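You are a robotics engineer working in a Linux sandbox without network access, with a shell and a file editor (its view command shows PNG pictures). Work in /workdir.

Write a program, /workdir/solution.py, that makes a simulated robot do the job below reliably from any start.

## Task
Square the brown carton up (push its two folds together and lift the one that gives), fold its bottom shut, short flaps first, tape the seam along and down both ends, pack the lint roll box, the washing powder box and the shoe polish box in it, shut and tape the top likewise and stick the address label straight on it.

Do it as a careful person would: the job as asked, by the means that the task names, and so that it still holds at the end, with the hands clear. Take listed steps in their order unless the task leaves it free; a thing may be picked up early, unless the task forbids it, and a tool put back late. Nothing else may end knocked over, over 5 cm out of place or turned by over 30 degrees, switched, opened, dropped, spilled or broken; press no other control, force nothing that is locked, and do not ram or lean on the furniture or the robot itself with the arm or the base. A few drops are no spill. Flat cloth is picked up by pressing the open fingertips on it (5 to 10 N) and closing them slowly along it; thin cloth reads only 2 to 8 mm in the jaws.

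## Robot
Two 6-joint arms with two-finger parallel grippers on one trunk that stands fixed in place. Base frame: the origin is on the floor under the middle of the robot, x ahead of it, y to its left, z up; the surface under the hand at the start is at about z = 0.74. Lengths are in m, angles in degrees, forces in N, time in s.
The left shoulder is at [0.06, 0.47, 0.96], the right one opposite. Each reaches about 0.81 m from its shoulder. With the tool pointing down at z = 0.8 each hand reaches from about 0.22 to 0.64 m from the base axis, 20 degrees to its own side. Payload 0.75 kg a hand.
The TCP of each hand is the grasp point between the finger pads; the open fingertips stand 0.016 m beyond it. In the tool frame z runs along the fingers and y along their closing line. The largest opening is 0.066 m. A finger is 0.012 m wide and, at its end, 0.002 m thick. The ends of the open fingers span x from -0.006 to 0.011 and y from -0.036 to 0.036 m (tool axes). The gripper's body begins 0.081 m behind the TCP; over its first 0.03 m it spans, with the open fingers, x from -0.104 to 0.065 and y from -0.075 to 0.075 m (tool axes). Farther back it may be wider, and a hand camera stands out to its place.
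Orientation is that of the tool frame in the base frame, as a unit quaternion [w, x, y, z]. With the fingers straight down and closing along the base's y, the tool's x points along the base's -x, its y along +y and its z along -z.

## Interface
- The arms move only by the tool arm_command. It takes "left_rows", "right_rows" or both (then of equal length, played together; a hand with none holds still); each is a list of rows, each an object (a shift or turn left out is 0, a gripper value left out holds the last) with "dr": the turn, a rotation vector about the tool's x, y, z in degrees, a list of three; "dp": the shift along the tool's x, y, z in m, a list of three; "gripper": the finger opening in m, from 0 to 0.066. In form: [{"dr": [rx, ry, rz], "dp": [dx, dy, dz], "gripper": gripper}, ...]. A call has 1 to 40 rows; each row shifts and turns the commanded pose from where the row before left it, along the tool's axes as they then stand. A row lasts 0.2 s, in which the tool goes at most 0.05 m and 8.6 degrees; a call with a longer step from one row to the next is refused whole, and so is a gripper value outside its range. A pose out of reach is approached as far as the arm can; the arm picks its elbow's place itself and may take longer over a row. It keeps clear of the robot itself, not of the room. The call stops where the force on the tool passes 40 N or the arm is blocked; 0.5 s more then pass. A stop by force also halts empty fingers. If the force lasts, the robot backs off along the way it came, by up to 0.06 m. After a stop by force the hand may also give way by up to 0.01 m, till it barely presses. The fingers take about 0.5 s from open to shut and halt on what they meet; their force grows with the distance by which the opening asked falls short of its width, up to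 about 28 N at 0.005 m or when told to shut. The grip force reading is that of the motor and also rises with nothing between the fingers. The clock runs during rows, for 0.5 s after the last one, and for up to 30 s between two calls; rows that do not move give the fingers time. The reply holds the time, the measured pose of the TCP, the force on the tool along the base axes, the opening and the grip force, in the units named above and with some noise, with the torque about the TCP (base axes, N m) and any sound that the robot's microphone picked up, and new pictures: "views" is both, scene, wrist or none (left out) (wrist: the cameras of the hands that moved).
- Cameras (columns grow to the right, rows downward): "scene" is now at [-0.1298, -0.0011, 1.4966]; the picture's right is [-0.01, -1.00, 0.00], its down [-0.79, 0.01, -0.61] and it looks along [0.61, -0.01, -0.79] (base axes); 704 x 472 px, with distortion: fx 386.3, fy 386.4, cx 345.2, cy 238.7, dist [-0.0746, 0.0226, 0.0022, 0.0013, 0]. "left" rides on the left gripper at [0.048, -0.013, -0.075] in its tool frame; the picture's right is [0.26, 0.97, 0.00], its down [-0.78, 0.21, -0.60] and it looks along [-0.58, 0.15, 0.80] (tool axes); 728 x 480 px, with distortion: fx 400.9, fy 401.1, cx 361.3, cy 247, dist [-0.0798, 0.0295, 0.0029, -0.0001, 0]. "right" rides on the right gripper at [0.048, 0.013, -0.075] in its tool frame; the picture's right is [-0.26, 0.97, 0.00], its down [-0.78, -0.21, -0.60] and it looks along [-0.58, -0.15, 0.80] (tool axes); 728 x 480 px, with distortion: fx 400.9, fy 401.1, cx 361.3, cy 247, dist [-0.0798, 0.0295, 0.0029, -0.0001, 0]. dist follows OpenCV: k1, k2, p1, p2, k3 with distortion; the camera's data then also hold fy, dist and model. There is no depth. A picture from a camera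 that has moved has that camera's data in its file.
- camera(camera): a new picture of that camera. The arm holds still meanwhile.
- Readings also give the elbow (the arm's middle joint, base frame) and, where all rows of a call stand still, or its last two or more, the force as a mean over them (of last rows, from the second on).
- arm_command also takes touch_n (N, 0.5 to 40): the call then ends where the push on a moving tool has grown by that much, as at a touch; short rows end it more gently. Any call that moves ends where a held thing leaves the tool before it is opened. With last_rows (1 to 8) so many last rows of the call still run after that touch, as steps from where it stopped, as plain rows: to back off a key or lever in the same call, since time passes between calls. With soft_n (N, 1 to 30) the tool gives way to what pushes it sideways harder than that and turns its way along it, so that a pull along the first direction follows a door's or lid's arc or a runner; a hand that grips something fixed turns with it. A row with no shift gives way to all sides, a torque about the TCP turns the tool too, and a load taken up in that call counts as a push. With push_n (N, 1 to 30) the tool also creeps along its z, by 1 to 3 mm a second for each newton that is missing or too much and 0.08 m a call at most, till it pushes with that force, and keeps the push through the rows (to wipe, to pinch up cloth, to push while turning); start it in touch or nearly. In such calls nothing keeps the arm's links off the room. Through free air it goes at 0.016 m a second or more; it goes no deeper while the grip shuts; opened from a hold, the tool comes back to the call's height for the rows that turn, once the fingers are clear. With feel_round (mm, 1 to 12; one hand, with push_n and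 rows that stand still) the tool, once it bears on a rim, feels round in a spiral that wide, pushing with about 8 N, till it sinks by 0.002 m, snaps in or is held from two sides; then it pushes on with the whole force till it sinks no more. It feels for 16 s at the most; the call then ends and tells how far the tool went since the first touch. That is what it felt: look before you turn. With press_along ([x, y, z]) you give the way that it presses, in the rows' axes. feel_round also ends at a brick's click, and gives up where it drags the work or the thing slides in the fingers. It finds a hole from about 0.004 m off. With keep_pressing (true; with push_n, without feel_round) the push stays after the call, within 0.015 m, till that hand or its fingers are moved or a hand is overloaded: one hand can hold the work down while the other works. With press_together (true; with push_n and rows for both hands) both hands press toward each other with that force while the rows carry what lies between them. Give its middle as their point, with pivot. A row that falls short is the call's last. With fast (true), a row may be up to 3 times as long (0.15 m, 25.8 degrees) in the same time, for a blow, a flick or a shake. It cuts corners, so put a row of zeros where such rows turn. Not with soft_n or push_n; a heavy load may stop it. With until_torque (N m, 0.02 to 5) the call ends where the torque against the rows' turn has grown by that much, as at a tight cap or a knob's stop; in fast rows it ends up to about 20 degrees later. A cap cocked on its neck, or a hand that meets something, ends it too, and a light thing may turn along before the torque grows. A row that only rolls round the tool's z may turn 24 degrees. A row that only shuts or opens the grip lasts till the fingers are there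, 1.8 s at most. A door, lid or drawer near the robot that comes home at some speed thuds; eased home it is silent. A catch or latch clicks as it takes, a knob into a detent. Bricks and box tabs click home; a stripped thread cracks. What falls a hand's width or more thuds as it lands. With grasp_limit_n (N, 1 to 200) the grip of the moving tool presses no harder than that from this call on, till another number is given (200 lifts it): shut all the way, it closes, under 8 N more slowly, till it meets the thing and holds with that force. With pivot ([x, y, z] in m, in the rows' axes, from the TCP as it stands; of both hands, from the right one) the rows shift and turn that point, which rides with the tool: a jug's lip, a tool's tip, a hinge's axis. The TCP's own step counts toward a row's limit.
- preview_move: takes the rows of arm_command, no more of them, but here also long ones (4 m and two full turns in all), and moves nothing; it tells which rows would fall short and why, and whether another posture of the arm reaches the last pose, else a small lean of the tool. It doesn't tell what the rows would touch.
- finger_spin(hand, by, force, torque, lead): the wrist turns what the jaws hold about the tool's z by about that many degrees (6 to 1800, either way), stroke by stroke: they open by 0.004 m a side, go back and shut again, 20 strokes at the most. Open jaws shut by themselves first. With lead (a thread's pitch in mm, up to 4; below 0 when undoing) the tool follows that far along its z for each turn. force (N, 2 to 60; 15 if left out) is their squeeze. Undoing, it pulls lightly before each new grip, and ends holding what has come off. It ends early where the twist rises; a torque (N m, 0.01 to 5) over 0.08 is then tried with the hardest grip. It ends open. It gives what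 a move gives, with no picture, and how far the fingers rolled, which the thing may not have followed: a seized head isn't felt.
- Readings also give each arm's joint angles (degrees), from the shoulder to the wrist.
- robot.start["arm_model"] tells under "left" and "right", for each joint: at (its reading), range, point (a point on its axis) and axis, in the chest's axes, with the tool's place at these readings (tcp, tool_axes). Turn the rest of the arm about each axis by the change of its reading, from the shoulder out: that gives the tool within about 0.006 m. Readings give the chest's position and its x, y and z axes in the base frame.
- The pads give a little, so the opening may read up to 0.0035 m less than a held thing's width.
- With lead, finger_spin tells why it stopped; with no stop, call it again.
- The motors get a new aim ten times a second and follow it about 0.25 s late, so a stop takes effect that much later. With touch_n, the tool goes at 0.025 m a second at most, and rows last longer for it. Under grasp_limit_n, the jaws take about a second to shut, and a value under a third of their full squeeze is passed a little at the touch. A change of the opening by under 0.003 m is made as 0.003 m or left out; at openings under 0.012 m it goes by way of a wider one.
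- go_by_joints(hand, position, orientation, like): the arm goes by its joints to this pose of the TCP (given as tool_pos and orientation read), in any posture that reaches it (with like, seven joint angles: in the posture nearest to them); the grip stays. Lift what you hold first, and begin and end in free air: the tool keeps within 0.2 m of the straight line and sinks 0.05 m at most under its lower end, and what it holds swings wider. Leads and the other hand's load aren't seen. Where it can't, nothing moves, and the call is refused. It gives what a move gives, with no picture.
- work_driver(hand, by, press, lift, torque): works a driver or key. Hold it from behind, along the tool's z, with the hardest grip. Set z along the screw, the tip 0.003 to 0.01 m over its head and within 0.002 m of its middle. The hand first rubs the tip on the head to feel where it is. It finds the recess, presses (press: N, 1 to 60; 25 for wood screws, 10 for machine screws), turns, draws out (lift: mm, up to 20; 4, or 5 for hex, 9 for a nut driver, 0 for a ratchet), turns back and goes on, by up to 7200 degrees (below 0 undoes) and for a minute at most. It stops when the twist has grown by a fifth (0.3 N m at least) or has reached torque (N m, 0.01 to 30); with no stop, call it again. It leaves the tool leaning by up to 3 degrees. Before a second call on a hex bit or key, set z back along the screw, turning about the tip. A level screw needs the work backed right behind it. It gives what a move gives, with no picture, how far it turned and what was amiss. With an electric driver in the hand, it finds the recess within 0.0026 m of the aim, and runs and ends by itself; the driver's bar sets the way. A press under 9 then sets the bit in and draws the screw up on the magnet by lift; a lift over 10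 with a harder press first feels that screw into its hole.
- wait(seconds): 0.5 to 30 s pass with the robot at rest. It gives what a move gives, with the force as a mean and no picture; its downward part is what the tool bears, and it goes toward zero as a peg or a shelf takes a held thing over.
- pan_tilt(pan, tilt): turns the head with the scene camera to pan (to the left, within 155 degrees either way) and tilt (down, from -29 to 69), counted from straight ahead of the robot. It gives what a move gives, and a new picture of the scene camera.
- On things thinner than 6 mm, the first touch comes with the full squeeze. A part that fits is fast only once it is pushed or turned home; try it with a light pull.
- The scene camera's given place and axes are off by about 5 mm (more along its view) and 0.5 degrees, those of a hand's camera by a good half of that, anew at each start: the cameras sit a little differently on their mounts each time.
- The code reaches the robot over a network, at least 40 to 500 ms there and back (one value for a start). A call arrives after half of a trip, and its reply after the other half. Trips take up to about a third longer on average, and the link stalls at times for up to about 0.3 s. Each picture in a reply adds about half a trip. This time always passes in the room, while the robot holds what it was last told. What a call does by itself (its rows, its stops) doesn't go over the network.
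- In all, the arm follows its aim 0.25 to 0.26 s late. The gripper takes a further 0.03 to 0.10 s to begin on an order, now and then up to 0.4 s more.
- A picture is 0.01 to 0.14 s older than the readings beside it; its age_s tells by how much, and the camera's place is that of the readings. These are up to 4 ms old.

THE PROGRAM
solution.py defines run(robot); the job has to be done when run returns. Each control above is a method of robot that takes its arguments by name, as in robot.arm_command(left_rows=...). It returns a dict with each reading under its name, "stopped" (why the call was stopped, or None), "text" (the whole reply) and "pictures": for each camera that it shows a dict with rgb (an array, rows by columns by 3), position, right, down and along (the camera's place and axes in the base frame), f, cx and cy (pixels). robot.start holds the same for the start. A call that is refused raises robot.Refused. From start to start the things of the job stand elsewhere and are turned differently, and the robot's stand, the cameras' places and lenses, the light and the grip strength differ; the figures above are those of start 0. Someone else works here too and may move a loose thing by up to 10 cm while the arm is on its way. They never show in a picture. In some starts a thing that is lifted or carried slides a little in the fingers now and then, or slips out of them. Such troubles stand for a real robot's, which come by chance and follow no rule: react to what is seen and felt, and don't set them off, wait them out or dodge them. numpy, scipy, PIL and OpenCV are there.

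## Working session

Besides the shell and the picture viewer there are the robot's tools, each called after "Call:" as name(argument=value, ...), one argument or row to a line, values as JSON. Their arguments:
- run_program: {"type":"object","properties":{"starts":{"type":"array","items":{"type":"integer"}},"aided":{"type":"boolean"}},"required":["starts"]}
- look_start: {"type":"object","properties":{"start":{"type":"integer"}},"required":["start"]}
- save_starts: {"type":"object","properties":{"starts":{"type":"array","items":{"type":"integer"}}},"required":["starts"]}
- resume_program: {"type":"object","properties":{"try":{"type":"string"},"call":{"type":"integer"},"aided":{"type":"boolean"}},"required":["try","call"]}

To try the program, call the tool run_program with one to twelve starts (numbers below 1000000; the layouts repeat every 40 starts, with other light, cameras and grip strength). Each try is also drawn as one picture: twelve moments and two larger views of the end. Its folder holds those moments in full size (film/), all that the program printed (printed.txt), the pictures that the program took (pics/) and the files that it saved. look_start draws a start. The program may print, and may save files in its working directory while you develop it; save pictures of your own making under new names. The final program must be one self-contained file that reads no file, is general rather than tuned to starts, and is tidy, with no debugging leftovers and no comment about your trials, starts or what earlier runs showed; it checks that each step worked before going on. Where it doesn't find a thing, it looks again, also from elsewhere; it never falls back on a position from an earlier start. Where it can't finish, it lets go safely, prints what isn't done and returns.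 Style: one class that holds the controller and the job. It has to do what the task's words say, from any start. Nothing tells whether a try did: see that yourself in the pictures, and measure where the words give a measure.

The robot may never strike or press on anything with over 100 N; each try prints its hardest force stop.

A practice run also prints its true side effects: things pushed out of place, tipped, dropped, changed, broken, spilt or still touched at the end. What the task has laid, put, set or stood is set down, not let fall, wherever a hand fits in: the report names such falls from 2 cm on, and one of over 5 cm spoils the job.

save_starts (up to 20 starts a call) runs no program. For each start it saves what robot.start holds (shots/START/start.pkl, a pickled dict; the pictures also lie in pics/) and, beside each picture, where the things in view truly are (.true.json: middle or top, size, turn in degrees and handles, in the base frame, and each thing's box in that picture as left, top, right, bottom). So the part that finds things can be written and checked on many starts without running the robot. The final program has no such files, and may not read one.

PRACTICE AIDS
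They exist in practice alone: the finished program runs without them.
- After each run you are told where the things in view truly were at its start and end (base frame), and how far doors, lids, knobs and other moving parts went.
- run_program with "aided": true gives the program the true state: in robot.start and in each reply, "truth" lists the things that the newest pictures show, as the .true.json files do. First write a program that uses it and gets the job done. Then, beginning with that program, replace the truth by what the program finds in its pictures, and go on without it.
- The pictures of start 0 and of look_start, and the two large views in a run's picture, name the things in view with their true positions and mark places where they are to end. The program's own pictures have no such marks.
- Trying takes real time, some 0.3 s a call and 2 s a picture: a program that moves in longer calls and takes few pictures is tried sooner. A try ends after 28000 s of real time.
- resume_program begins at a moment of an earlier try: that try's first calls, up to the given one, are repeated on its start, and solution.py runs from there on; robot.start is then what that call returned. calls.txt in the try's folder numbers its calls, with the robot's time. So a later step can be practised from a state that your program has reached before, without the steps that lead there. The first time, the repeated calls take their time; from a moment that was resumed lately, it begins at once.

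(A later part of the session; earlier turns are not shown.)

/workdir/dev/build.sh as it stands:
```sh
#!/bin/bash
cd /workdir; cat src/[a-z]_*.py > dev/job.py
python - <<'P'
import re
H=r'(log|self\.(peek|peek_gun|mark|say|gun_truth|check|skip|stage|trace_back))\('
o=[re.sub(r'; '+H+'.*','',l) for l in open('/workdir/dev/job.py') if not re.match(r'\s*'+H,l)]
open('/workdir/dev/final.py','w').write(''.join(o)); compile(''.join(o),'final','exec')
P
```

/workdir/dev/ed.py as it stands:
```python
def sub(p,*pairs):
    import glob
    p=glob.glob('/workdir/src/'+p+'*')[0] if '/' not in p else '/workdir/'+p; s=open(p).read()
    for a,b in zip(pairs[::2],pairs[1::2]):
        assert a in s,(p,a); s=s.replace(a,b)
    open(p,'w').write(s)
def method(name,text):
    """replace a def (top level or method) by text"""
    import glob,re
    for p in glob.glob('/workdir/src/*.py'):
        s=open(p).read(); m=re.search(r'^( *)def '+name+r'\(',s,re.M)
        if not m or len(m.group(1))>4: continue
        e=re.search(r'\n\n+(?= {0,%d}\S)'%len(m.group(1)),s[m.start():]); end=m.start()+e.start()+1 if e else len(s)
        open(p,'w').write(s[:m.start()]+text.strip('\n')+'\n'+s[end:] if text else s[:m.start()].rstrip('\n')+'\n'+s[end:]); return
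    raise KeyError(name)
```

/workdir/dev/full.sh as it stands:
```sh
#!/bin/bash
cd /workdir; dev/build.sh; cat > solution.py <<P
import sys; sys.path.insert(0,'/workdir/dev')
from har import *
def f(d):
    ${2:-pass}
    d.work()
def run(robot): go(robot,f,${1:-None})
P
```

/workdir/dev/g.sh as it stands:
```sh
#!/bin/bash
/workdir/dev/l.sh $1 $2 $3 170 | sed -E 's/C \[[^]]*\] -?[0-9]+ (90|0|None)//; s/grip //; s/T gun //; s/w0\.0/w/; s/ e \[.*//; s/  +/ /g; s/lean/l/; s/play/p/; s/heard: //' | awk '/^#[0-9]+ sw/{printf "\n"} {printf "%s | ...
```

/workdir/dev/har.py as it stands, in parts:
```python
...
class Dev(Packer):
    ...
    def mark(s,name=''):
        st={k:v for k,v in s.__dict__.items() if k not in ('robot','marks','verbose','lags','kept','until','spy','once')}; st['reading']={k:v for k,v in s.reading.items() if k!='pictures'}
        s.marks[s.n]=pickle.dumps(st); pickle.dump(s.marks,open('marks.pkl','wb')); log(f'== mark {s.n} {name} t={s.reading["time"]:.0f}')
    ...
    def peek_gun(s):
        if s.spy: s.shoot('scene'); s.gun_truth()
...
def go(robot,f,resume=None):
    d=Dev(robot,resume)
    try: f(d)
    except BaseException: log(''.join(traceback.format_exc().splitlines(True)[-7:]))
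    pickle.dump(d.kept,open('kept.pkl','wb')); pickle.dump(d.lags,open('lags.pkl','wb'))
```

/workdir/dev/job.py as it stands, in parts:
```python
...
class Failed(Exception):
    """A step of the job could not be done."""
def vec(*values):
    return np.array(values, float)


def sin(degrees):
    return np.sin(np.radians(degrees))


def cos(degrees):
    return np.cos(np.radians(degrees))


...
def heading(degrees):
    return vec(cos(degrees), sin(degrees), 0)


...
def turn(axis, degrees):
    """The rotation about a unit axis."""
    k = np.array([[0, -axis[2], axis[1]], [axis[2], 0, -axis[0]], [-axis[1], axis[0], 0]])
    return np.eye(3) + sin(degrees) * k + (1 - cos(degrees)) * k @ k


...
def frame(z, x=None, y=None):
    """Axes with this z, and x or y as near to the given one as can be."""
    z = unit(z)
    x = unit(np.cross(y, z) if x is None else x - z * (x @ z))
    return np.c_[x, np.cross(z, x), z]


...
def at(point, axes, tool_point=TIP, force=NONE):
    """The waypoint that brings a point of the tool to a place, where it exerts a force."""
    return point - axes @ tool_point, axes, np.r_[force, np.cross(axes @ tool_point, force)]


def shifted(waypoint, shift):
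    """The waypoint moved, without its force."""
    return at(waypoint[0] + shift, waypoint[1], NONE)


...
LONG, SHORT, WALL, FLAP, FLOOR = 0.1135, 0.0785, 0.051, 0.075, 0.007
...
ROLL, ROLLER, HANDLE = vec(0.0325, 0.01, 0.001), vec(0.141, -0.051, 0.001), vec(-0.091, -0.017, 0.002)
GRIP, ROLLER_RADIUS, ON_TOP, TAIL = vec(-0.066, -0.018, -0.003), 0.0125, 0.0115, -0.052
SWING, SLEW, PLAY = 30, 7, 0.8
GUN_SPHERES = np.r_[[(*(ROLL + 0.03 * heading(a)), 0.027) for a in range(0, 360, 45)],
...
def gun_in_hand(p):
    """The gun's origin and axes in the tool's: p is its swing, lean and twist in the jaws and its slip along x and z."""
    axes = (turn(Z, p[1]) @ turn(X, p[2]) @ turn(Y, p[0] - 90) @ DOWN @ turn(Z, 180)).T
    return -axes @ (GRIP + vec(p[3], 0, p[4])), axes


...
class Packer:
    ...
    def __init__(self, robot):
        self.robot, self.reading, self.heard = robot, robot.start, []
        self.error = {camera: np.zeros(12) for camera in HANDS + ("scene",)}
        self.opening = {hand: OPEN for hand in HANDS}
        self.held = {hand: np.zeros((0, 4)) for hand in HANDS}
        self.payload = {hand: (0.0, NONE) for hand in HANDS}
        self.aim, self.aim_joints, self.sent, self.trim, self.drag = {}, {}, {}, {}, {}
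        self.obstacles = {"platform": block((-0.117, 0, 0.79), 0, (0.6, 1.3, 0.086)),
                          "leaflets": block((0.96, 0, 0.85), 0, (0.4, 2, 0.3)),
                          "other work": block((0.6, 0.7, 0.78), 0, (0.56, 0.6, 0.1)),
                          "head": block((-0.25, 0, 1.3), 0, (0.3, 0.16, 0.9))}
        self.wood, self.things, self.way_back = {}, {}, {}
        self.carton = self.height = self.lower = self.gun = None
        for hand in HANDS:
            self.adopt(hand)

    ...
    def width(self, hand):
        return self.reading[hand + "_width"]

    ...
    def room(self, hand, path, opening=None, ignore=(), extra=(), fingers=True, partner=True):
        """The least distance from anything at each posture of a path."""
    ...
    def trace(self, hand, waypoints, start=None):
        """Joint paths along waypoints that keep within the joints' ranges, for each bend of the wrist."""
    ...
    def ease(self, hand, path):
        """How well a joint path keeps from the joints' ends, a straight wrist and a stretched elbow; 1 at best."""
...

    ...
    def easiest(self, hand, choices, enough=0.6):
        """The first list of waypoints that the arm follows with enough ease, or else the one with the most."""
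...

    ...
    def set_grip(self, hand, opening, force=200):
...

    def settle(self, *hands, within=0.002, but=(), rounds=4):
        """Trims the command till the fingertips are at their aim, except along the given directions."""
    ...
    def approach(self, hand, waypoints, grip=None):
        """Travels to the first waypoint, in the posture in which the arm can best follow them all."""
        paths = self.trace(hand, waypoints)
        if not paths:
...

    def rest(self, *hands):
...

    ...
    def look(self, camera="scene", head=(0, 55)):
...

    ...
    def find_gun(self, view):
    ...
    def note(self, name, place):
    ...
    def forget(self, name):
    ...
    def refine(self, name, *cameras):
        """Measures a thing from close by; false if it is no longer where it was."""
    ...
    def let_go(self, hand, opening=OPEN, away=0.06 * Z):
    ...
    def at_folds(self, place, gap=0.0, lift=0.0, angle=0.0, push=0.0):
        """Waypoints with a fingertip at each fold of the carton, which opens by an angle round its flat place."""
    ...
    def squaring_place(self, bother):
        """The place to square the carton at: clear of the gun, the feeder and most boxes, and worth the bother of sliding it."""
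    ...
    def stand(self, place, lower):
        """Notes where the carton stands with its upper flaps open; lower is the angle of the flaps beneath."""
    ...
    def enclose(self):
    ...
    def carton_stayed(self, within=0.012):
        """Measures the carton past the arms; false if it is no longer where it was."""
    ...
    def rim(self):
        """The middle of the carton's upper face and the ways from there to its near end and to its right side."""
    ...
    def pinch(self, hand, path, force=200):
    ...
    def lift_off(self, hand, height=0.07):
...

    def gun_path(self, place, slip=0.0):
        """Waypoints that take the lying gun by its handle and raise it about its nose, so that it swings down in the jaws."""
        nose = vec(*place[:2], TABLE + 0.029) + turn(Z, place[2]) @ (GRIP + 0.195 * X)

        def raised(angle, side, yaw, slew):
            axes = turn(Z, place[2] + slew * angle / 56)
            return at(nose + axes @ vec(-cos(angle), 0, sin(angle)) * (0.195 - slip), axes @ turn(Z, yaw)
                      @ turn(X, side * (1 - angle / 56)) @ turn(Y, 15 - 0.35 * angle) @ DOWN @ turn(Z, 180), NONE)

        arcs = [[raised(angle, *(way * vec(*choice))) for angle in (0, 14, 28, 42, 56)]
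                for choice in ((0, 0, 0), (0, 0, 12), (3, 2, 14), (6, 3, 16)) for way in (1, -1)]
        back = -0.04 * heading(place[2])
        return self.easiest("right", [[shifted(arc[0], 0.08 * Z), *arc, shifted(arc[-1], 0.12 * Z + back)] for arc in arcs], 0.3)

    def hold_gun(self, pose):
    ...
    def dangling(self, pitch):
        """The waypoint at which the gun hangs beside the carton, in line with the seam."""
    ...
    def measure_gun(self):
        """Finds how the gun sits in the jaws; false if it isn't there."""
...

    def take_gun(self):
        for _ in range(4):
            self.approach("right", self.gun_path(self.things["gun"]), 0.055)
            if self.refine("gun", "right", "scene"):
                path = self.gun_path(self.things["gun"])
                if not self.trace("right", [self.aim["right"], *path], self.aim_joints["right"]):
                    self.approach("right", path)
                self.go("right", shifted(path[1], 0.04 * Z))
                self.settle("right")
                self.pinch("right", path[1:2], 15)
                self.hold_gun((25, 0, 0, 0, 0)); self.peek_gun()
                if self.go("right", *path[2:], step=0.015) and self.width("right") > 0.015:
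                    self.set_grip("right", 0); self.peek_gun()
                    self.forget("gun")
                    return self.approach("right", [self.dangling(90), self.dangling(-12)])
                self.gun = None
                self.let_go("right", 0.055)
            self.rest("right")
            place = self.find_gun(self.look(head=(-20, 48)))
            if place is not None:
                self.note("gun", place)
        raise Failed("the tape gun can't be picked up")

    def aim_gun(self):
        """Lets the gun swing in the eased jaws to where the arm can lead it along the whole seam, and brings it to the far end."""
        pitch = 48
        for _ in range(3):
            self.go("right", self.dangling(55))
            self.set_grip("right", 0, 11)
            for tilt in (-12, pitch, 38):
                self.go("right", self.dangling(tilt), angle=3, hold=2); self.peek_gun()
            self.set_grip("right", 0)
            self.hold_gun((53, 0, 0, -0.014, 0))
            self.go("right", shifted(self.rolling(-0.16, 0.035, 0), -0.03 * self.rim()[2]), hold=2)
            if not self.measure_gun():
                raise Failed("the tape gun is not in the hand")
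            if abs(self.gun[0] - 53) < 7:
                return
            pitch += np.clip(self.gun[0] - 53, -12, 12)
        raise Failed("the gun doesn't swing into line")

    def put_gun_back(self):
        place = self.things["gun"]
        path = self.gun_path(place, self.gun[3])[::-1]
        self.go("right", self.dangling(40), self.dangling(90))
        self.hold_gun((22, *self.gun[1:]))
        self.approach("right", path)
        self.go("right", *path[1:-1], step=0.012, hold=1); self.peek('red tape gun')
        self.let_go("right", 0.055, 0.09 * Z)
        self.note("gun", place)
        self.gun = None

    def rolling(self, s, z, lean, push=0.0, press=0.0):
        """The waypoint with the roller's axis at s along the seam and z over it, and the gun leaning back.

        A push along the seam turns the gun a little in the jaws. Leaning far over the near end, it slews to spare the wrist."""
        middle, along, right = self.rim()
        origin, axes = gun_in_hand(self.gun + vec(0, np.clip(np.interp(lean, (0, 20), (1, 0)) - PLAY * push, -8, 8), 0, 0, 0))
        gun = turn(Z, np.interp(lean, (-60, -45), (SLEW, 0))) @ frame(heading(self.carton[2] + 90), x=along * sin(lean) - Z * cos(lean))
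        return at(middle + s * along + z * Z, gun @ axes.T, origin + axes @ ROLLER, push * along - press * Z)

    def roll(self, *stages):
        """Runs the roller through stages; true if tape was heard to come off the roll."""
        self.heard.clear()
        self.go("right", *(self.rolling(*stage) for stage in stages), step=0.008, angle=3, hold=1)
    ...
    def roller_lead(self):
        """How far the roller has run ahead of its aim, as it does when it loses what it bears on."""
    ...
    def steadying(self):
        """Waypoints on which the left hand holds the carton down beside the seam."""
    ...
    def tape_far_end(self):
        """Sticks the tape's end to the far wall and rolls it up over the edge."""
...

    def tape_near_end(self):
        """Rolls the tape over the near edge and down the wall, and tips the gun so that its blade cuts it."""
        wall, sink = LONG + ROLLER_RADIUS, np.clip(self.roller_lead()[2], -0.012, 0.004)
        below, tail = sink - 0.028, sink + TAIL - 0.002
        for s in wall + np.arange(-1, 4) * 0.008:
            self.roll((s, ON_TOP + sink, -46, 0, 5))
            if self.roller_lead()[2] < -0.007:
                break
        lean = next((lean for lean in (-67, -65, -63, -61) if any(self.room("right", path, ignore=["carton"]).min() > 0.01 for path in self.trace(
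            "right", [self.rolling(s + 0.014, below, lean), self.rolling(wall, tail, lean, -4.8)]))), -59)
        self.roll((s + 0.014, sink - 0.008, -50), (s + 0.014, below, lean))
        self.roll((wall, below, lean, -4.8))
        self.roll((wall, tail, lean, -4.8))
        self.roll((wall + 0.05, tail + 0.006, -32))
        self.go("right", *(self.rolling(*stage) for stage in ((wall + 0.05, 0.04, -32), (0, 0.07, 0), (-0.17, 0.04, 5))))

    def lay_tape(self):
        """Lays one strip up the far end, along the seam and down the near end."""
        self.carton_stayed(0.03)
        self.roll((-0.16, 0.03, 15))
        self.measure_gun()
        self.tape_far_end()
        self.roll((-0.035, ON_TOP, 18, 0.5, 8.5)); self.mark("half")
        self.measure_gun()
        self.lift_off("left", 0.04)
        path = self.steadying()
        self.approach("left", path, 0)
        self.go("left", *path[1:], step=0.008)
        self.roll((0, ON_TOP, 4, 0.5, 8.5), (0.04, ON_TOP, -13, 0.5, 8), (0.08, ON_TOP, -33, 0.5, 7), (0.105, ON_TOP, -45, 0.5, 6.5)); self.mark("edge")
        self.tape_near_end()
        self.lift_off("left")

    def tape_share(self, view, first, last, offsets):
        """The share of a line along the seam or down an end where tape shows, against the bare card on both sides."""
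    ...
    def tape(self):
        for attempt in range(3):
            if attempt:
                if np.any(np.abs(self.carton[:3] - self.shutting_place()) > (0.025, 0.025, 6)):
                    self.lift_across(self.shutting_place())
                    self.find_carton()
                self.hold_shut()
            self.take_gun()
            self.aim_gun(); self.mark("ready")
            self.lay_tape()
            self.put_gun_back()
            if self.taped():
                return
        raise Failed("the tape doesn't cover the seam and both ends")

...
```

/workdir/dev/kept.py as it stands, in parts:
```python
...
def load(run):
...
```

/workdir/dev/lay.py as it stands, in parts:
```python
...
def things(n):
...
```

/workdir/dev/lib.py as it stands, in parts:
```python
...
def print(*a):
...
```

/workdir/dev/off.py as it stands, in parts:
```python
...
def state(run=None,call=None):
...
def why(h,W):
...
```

```bash
cd /workdir && python - <<'E'
import sys; sys.path.insert(0,'dev')
from ed import *
method('gun_path','''
    def gun_path(self, place, swing=SWING, slip=0.0):
        """Waypoints that take the lying gun by its handle and raise it about its nose, till it has that swing in the jaws."""
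        nose, last = vec(*place[:2], TABLE) + turn(Z, place[2]) @ vec(NOSE, GRIP[1], 0), (105 - swing) / 1.5

        def raised(share, side, yaw, slew):
            axes = turn(Z, place[2] + slew * share)
            return at(nose + axes @ turn(Y, last * share) @ vec(GRIP[0] + slip - NOSE, 0, GRIP[2] + 0.029), axes @ turn(Z, yaw)
                      @ turn(X, side * (1 - share)) @ turn(Y, 15 - 0.5 * last * share) @ DOWN @ turn(Z, 180), NONE)

        arcs = [[raised(share, *(way * vec(*choice))) for share in np.linspace(0, 1, 5)]
                for choice in ((0, 0, 0), (0, 0, 12), (3, 2, 14), (6, 3, 16)) for way in (1, -1)]
        back = -0.04 * heading(place[2])
        return self.easiest("right", [[shifted(arc[0], 0.08 * Z), *arc, shifted(arc[-1], 0.12 * Z + back)] for arc in arcs], 0.3)
''')
method('take_gun','''
    def take_gun(self):
        for _ in range(4):
            self.approach("right", self.gun_path(self.things["gun"]), 0.055)
            if self.refine("gun", "right", "scene"):
                path = self.gun_path(self.things["gun"])
                if not self.trace("right", [self.aim["right"], *path], self.aim_joints["right"]):
                    self.approach("right", path)
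                self.go("right", shifted(path[1], 0.04 * Z))
                self.settle("right")
                self.pinch("right", path[1:2], 15)
                self.hold_gun((SWING, 0, 0, 0, 0)); self.peek_gun()
                if self.go("right", *path[2:-1], step=0.015, hold=1) and self.width("right") > 0.015:
                    self.peek_gun()
                    self.settle("right"); self.peek_gun()
                    self.set_grip("right", 0); self.peek_gun()
                    self.go("right", path[-1]); self.peek_gun()
                    self.forget("gun")
                    return self.approach("right", [self.dangling(90), self.dangling(55)])
                self.gun = None
                self.let_go("right", 0.055)
            self.rest("right")
            place = self.find_gun(self.look(head=(-20, 48)))
            if place is not None:
                self.note("gun", place)
        raise Failed("the tape gun can't be picked up")
''')
method('aim_gun','''
    def aim_gun(self):
        """Brings the gun to the far end."""
        self.go("right", self.dangling(55), shifted(self.rolling(-0.16, 0.035, 0), -0.03 * self.rim()[2]), hold=2)
        if not self.measure_gun():
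            raise Failed("the tape gun is not in the hand")
''')
method('rolling','''
    def rolling(self, s, z, lean, push=0.0, press=0.0):
        """The waypoint with the roller's axis at s along the seam and z over it, and the gun leaning back.

        A push along the seam turns the gun a little in the jaws. In the air and at the near end it is canted to spare the arm."""
        middle, along, _ = self.rim()
        play = vec(0, np.interp(lean, (0, 20), (1, 0)) - PLAY * push, 0, 0, 0)
        cant = vec(max(0, SWING - self.gun[0] + np.interp(lean, (-50, -33), (SLEW, 0)) + np.interp(z, (0.015, 0.035), (0, 12))), 0, 0, 0, 0)
        origin, axes = gun_in_hand(self.gun + play)
        gun = frame(heading(self.carton[2] + 90), x=along * sin(lean) - Z * cos(lean))
        return at(middle + s * along + z * Z, gun @ gun_in_hand(self.gun + play + cant)[1].T, origin + axes @ ROLLER, push * along - press * Z)
''')
sub('c_',"SWING, SLEW, PLAY = 30, 7, 0.8","NOSE, SWING, SLEW, PLAY = 0.15, 30, 7, 0.8")
sub('i_',"self.gun_path(place, self.gun[3])[::-1]","self.gun_path(place, self.gun[0], self.gun[3])[::-1]",
'''self.dangling(40), self.dangling(90))
        self.hold_gun((22, *self.gun[1:]))''','''self.dangling(55), self.dangling(90))''')
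E
dev/full.sh "('134_start44',428)" "d.until=5; d.once=1"
```

```text
(no output)
```

Call:
resume_program(
  try="134_start44",
  call=428,
  aided=true,
)

```text
start 44: the program ran to its end; ended at 988 s after 99 calls; force stops 0; side effects: none; picture: runs/141_start44/film.png
truly, at the start (base frame, m): lint roll box middle [0.339, 0.14, 0.763], turned -41.0 degrees; brown carton inside top [0.266, -0.085, 0.818], turned -95.0 degrees; washing powder box middle [0.515, -0.089, 0.76], turned 51.0 degrees; shoe polish box middle [0.523, -0.299, 0.758], turned -10.0 degrees; address label middle [0.465, 0.137, 0.815], turned -71.0 degrees; label feeder middle [0.49, 0.146, 0.777], turned -71.0 degrees; brown carton left top flap middle [0.398, -0.061, 0.748], turned to 0.0 degrees (shut 90.0, open 0.0); brown carton left wall middle [0.313, -0.054, 0.748], turned to 2.0 degrees (shut 90.0, open 0.0); brown carton back top flap middle [0.386, -0.245, 0.751], turned to 0.0 degrees (shut 90.0, open 0.0); twin castor middle [0.455, 0.382, 0.784], turned -90.0 degrees; brown carton back wall middle [0.297, -0.238, 0.751], turned to 178.0 degrees (shut 90.0, open 0.0); brown carton front top flap middle [0.399, -0.096, 0.742], turned to 0.0 degrees (shut 90.0, open 0.0); brown carton left bottom flap middle [0.228, -0.046, 0.748], turned to 0.0 degrees (shut 90.0, open 0.0); twin castor middle [0.535, 0.382, 0.784], turned -90.0 degrees; brown carton back bottom flap middle [0.209, -0.231, 0.751], turned to 0.0 degrees (shut 90.0, open 0.0); red tape gun middle [0.373, -0.442, 0.769], turned -1.0 degrees
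truly, at the end (base frame, m): brown carton middle [0.334, -0.208, 0.866], turned -39.0 degrees; lint roll box middle [0.306, 0.182, 0.763], turned -85.0 degrees; brown carton inside top [0.382, -0.148, 0.911], turned -39.0 degrees; washing powder box middle [0.601, -0.138, 0.76], turned 112.0 degrees; shoe polish box middle [0.548, -0.322, 0.758], turned -38.0 degrees; address label middle [0.465, 0.137, 0.815], turned -71.0 degrees; twin castor middle [0.455, 0.459, 0.784], turned -90.0 degrees; red tape gun middle [0.363, -0.447, 0.769], turned -3.0 degrees; twin castor middle [0.455, 0.382, 0.784], turned -90.0 degrees; twin castor middle [0.535, 0.458, 0.784], turned -90.0 degrees; twin castor middle [0.535, 0.382, 0.784], turned -90.0 degrees; castor block middle [0.495, 0.43, 0.753], turned -90.0 degrees; brown carton front bottom flap middle [0.358, -0.178, 0.917], turned to 90.2 degrees (shut 90.0, open 0.0); brown carton back bottom flap middle [0.412, -0.123, 0.917], turned to 90.3 degrees (shut 90.0, open 0.0); brown carton front top flap middle [0.335, -0.207, 0.778], turned to 2.1 degrees (shut 90.0, open 0.0)
truly, parts that move: brown carton left top flap turns from 90 (shut) to 0 (open) degrees: 0 at the start, -0.6 to 0 on the way, -0.6 at the end; brown carton left wall turns from 90 (shut) to 0 (open) degrees: 2 at the start, 2 to 87.5 on the way, 87.5 at the end; brown carton back top flap turns from 90 (shut) to 0 (open) degrees: 0 at the start, 0 to 1.4 on the way, 1.4 at the end; brown carton back wall turns from 90 (shut) to 0 (open) degrees: 178 at the start, 92.5 to 178 on the way, 92.5 at the end; brown carton front top flap turns from 90 (shut) to 0 (open) degrees: 0 at the start, 0 to 4.1 on the way, 2.1 at the end; brown carton left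 bottom flap turns from 90 (shut) to 0 (open) degrees: 0 at the start, 0 to 90 on the way, 90 at the end; brown carton back bottom flap turns from 90 (shut) to 0 (open) degrees: 0 at the start, 0 to 90.3 on the way, 90.3 at the end; brown carton front bottom flap turns from 90 (shut) to 0 (open) degrees: 90.3 at the start, 90.2 to 90.3 on the way, 90.2 at the end
```

```bash
cd /workdir; dev/g.sh 141 428 600
```

```text
#448 sw 106 p -3.8 [.005 .004 .001] [-.32 .181 -.142] l -50 w23 N14 F0.7,1.0 | 
#450 sw 32 p -.3 [-.008 .005 -.005] [-.356 .173 -.145] l -40 w22 N11 F1.0,-6.6 | 
#455 sw 33 p .2 [-.009 .005 -.004] [-.358 .178 -.146] l -40 w22 N11 F-.0,-.5 | 
#457 sw 33 p -.1 [-.009 .005 -.004] [-.357 .175 -.147] l -40 w21 N20 F0.7,-2.9 | 
#459 sw 33 p .5 [-.009 .004 -.004] [-.323 .205 -.039] l -39 w21 N20 F-.8,-6.8 | gun [33 3.554 2.252 -.016 -.005] .219 | 
#464 sw 33 p .4 [-.01 -. -.01] [-.169 -.02 .025] l -1 w21 N20 F4.0,-8.2 | == mark 464 ready t=851 | #465 T KT=3 C[.332 -.209 .866] y-39 fT=4 lw=87 rB=99 | 
#467 sw 33 p -.2 [-.01 -. -.01] [-.178 -.001 .032] l 11 w21 N20 F5.8,-8.4 | gun [33 -1.613 -.282 -.013 -.004] .299 | 
#469 sw 33 p -.2 [-.01 -. -.01] [-.178 -.001 .032] l 11 w21 N20 F4.0,-7.8 | 
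#471 sw 33 p .3 [-.01 . -.01] [-.156 .004 -.044] l 20 w21 N20 F6.7,-7.3 | #473 rip | 
#474 sw 33 p -6.6 [-.011 .001 -.01 ] [-.131 .003 -.053] l 17 w23 N20 F-4.7,-5.0 | lead .003 -.000 | #475 rip | 
#476 sw 34 p -6.9 [-.012 . -.01 ] [-.131 .004 -.008] l 16 w23 N20 F2.7,-7.9 | lead .005 .003 | 
#478 sw 33 p -1.1 [-.012 . -.01 ] [-.099 -.002 .016] l 23 w21 N20 F1.3,-5.1 | lead .018 .003 | #479 rip | 
#480 sw 33 p .7 [-.012 -. -.011] [-.086 .006 .011] l 21 w21 N20 F-4.0,3.3 | lead -.001 -.005 | #481 rip | 
#482 sw 33 p 1.9 [-.012 -. -.01 ] [-.032 .005 .01 ] l 21 w22 N20 F-6.6,3.1 | == mark 482 half t=880 | gun [34 -1.279 .078 -.016 -.001] .251 | 
#484 sw 33 p 1.9 [-.012 -. -.01 ] [-.032 .005 .01 ] l 21 w22 N20 F-6.6,3.1 | #491 rip | 
#493 sw 34 p .7 [-.012 -.002 -.01 ] [.119 .002 .001] l -41 w22 N20 F-4.0,-4.6 | == mark 493 edge t=907 | lead .013 -.010 | 
#495 sw 34 p .8 [-.012 -.001 -.009] [.125 .002 -.008] l -43 w21 N19 F-5.4,-6.8 | lead .007 -.009 | 
#497 sw 34 p 1.2 [-.011 -.002 -.01 ] [.134 . -.038] l -63 w21 N20 F-6.4,-4.3 | #498 rip | 
#499 sw 34 p 6.3 [-.012 -.002 -.01 ] [.123 . -.038] l -63 w23 N20 F3.0,-1.8 | 
#501 sw 34 p 7.0 [-.012 -.002 -.009] [.124 -.002 -.064] l -63 w23 N20 F3.0,-1.9 | 
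#503 sw 34 p 7.0 [-.012 -.002 -.01 ] [.194 -. -.067] l -26 w23 N20 F3.3,-4.7 | #504 snap | #510 T KT=3 C[.334 -.208 .866] y-39 fT=2 gun:[.365 -.448 .77] y-4 t1 lw=88 rB=99 | carton [.388 -.149 141 -3.278 ] .378 | #520 T KT=3 C[.334 -.208 .866] y-39 fT=2 lw=88 rB=99 | tape [1. 1. 1. 1.] | == mark 525 STAGE5 t=981 | 
```

```bash
cd /workdir/dev; cat tp.py; python tp.py 141_start44
```

```text
"""tape pictures: tp.py RUN[:nums]... -> for each taped() check the scene crop and hand view"""
from off import *
import re
ims=[]
for a in sys.argv[1:]:
    run,_,lim=a.partition(':'); K=load(run)
    for c,m in enumerate(re.findall(r'#(\d+) [^\n]*\ntape \[',open(f'/workdir/runs/{run}/log.txt').read())):
        if lim and str(c+1) not in lim: continue
        i=next(i for i,k in enumerate(K) if k[0]>int(m) and k[1]['camera']=='right'); n,v,t,e,s=K[i]
        w=K[i-1][1]; r=70; u=np.clip(project(w,vec(*s[0][:2],.87)).astype(int),r,(704-r,472-r))
        im=cv2.resize(w['rgb'][u[1]-r:u[1]+r,u[0]-r:u[0]+r],(300,300),interpolation=cv2.INTER_CUBIC); cv2.putText(im,f'{run} {n}',(3,14),0,.5,(0,255,255))
        ims.append(np.hstack([im,cv2.resize(v['rgb'][:,64:-64],(375,300),interpolation=cv2.INTER_AREA)]))
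sheet(ims,2)
```

View /workdir/tmp/m.png

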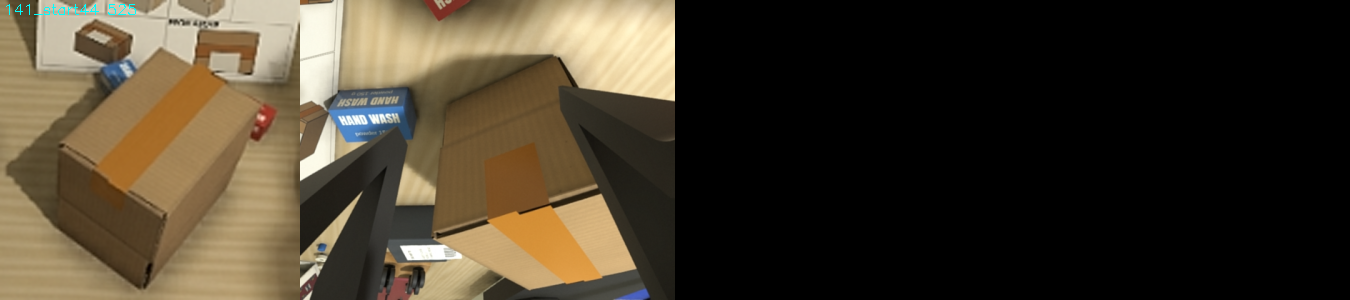

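```bash
cd /workdir && python - <<'E'
import sys; sys.path.insert(0,'dev')
from ed import *
method('aim_gun','''
    def plan_swing(self):
        """The less the gun is swung in the jaws, the firmer they hold it: finds the least that lets the arm reach the whole seam."""
        for self.least_swing in range(28, 50, 3):
            self.gun = vec(self.least_swing, 0, 0, *SLIP)
            if any(self.ease("right", path) > 0.4 for path in self.trace("right", [self.rolling(*stage) for stage in SEAM])):
                break
        self.gun = None; log("least swing", self.least_swing)
''')
method('rolling','''
    def rolling(self, s, z, lean, push=0.0, press=0.0):
        """The waypoint with the roller's axis at s along the seam and z over it, and the gun leaning back.

        A push along the seam turns the gun a little in the jaws. In the air and at the near end it is canted to spare the arm."""
        middle, along, _ = self.rim()
        pose = self.gun + vec(0, np.interp(lean, (0, 20), (1, 0)) - 1.3 * push, 0, 0, 0)
        cant = max(0, self.least_swing - pose[0] + np.interp(lean, (-50, -33), (7, 0)) + np.interp(z, (0.015, 0.035), (0, 12)))
        origin, axes = gun_in_hand(pose)
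        upright = frame(heading(self.carton[2] + 90), x=along * sin(lean) - Z * cos(lean))
        return at(middle + s * along + z * Z, upright @ turn(Y, cant) @ axes.T, origin + axes @ ROLLER, push * along - press * Z)
''')
method('take_gun','''
    def take_gun(self):
        self.plan_swing()
        for _ in range(4):
            self.approach("right", self.gun_path(self.things["gun"], self.least_swing), 0.055)
            if self.refine("gun", "right", "scene"):
                path = self.gun_path(self.things["gun"], self.least_swing)
                if not self.trace("right", [self.aim["right"], *path], self.aim_joints["right"]):
                    self.approach("right", path)
                self.go("right", shifted(path[1], 0.04 * Z))
                self.settle("right")
                self.pinch("right", path[1:2], 15)
                self.hold_gun((self.least_swing + 3, 0, 0, *SLIP)); self.peek_gun()
                if self.go("right", *path[2:-1], step=0.015, hold=1) and self.width("right") > 0.015:
                    self.set_grip("right", 0); self.peek_gun()
                    self.go("right", path[-1])
                    self.forget("gun")
                    return self.approach("right", [self.dangling(90), self.dangling(55)])
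                self.gun = None
                self.let_go("right", 0.055)
            self.rest("right")
            place = self.find_gun(self.look(head=(-20, 48)))
            if place is not None:
                self.note("gun", place)
        raise Failed("the tape gun can't be picked up")
''')
method('tape_near_end','''
    def tape_near_end(self):
        """Rolls the tape over the near edge and down the wall, and tips the gun so that its blade cuts it."""
        wall, sink = LONG + ROLLER_RADIUS, np.clip(self.roller_lead()[2], -0.012, 0.006)
        below, tail = sink - 0.018, sink + TAIL
        for s in wall + np.arange(-3, 4) * 0.008:
            self.roll((s, ON_TOP + sink, -45, 0, 6))
            if self.roller_lead()[2] < -0.007:
                break
        lean = next((lean for lean in (-67, -65, -63, -61) if any(self.room("right", path, ignore=["carton"]).min() > 0.01 for path in self.trace(
            "right", [self.rolling(s + 0.018, below, lean), self.rolling(wall, tail, lean, -4.8)]))), -59)
        self.roll((s + 0.018, sink - 0.006, -50), (s + 0.018, below, lean))
        self.settle("right", but=[self.rim()[1]], rounds=2)
        self.roll((wall, below, lean, -4.8))
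        self.roll((wall, tail, lean, -4.8))
        self.roll((wall + 0.05, tail + 0.006, -32))
        self.go("right", *(self.rolling(*stage) for stage in ((wall + 0.05, 0.04, -32), (0, 0.07, 0), (-0.17, 0.04, 5))))
''')
method('lay_tape','''
    def lay_tape(self):
        """Lays one strip up the far end, along the seam and down the near end."""
        self.carton_stayed(0.03)
        self.go("right", self.dangling(55), self.rolling(-0.16, 0.035, 15), hold=2)
        if not self.measure_gun():
            raise Failed("the tape gun is not in the hand")
        self.tape_far_end()
        self.roll((-0.035, ON_TOP, 18, 0.5, 8.5)); self.mark("half")
        self.lift_off("left", 0.04)
        path = self.steadying()
        self.approach("left", path, 0)
        self.go("left", *path[1:], step=0.008)
        self.roll((0, ON_TOP, 4, 0.5, 8.5), (0.04, ON_TOP, -13, 0.5, 8), (0.065, ON_TOP, -26, 0.5, 7.5)); self.mark("edge")
        self.tape_near_end()
        self.lift_off("left")
''')
sub('c_',"NOSE, SWING, SLEW, PLAY = 0.15, 30, 7, 0.8","""NOSE, SLIP = 0.15, (-0.012, -0.004)
SEAM = ((-0.16, 0.035, 15), (-0.16, TAIL, 18), (-0.126, 0.015, 18), (0, ON_TOP, 4), (0.11, ON_TOP, -45), (0.145, -0.006, -50), (0.145, -0.018, -63))""")
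sub('i_',"def gun_path(self, place, swing=SWING, slip=0.0)","def gun_path(self, place, swing, slip=0.0)",
'''self.take_gun()
            self.aim_gun(); self.mark("ready")''','''self.take_gun(); self.mark("ready")''')
sub('d_',"self.lower = self.gun = None","self.lower = self.gun = self.least_swing = None")
E
dev/build.sh; cd dev; cat > f1.py <<'E'
from off import *
k=state('134_start44',428)
p=vec(33,2,1,-.01,0)
print(np.abs(turn(Y,7)@gun_in_hand(p)[1].T-gun_in_hand(p+vec(7,0,0,0,0))[1].T).max())
for place in [(0.39,-0.14,133),(0.39,-0.14,136),(0.39,-0.148,141),(0.40,-0.14,143),(0.388,-0.11,139),(0.385,-0.08,141.5),(0.385,-0.08,145),(0.395,-0.08,141.5),(0.375,-0.08,141.5),(0.38,-0.15,136),(0.38,-0.17,136),(0.39,-0.17,136)]:
  for lower in (0,90):
    k.stand(place,lower); k.carton[4:]=90; k.enclose()
    print(place,lower,end=' '); k.plan_swing()
E
python f1.py | paste - -
```

```text
0.004692064379391332	(0.39, -0.14, 133) 0 least swing 34
(0.39, -0.14, 133) 90 least swing 28	(0.39, -0.14, 136) 0 least swing 28
(0.39, -0.14, 136) 90 least swing 28	(0.39, -0.148, 141) 0 least swing 31
(0.39, -0.148, 141) 90 least swing 28	(0.4, -0.14, 143) 0 least swing 37
(0.4, -0.14, 143) 90 least swing 28	(0.388, -0.11, 139) 0 least swing 31
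(0.388, -0.11, 139) 90 least swing 28	(0.385, -0.08, 141.5) 0 least swing 34
(0.385, -0.08, 141.5) 90 least swing 28	(0.385, -0.08, 145) 0 least swing 40
(0.385, -0.08, 145) 90 least swing 28	(0.395, -0.08, 141.5) 0 least swing 37
(0.395, -0.08, 141.5) 90 least swing 28	(0.375, -0.08, 141.5) 0 least swing 34
(0.375, -0.08, 141.5) 90 least swing 31	(0.38, -0.15, 136) 0 least swing 28
(0.38, -0.15, 136) 90 least swing 28	(0.38, -0.17, 136) 0 least swing 28
(0.38, -0.17, 136) 90 least swing 28	(0.39, -0.17, 136) 0 least swing 28
(0.39, -0.17, 136) 90 least swing 28	
```

```bash
cd /workdir; dev/l.sh 134_start41 60 200 200 | tail -22; cd dev; cat > f1.py <<'E'
from off import *
M=pickle.load(open('/workdir/runs/134_start41/marks.pkl','rb')); print(list(M))
k=state('134_start41',max(M))
print(k.things, k.error['left'])
before=k.things['flat']
W=[k.at_folds(before, 0.01, lift, angle)['left'] for lift, angle in ((0.07, 0), (0.01, 0), (0.01,45),(0.01, 90))]
why('left',W)
for b in (0.4,0.8,1.5,3): print(k.squaring_place(b))
E
python f1.py
```

```text
== mark 86 STAGE1 t=125
refine flat [.385 -.119 98] [.001 .001 .168] .232
slid flat [.384 -.12 98] [.36 -.135 102. ]
#105 T C[.341 -.064 .742] y-75 t0 lw=2
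Stopped: the left arm can't reach its work. Not done: square the carton up stand it up fold the bottom tape the bottom turn it over pack the boxes fold the top tape the top stick the label on
approach < open_up < square_up < work
#113 T box:[.618 -.058 .763] y70 t0 box:[.633 -.165 .76] y-129 t0 box:[.637 -.282 .758] y-104 t0 C[.341 -.064 .742] y-75 t0 gun:[.434 -.442 .769] y-5 t0 label:[.43 .1
== mark 113 FAILED t=175
[86, 113]
{'gun': array([ 0.4413, -0.4426, -5.349 ]), 'label': array([  0.4326,   0.1879, -38.68  ]), 'flat': array([  0.3602,  -0.136 , 104.9683]), 'lint roll box': array([  0.6222,  -0.0565, 160.2096]), 'washing powder box': array([  0.637 ,  -0.1655, 141.647 ]), 'shoe polish box': array([  0.641 ,  -0.282 , 165.1814])} [-0.2802  0.0998 -0.4154  0.7727 -0.1218 -2.6822 -0.0024 -0.0049 -0.0072 -0.0043 -0.1463 -0.0369]
57 29 94 4 47 70 | 57 36 96 5 39 69 | 56 34 105 26 19 48 | 57 39 101 90 12 -14
57 29 94 -176 -47 -110! | 57 36 96 -175 -39 -111! | 56 34 105 -154 -19 -132 | 57 39 101 -90 -12 -194!
[  0.3602  -0.136  104.9683]
[  0.3602  -0.136  104.9683]
[  0.3602  -0.136  104.9683]
[  0.3602  -0.136  104.9683]
```

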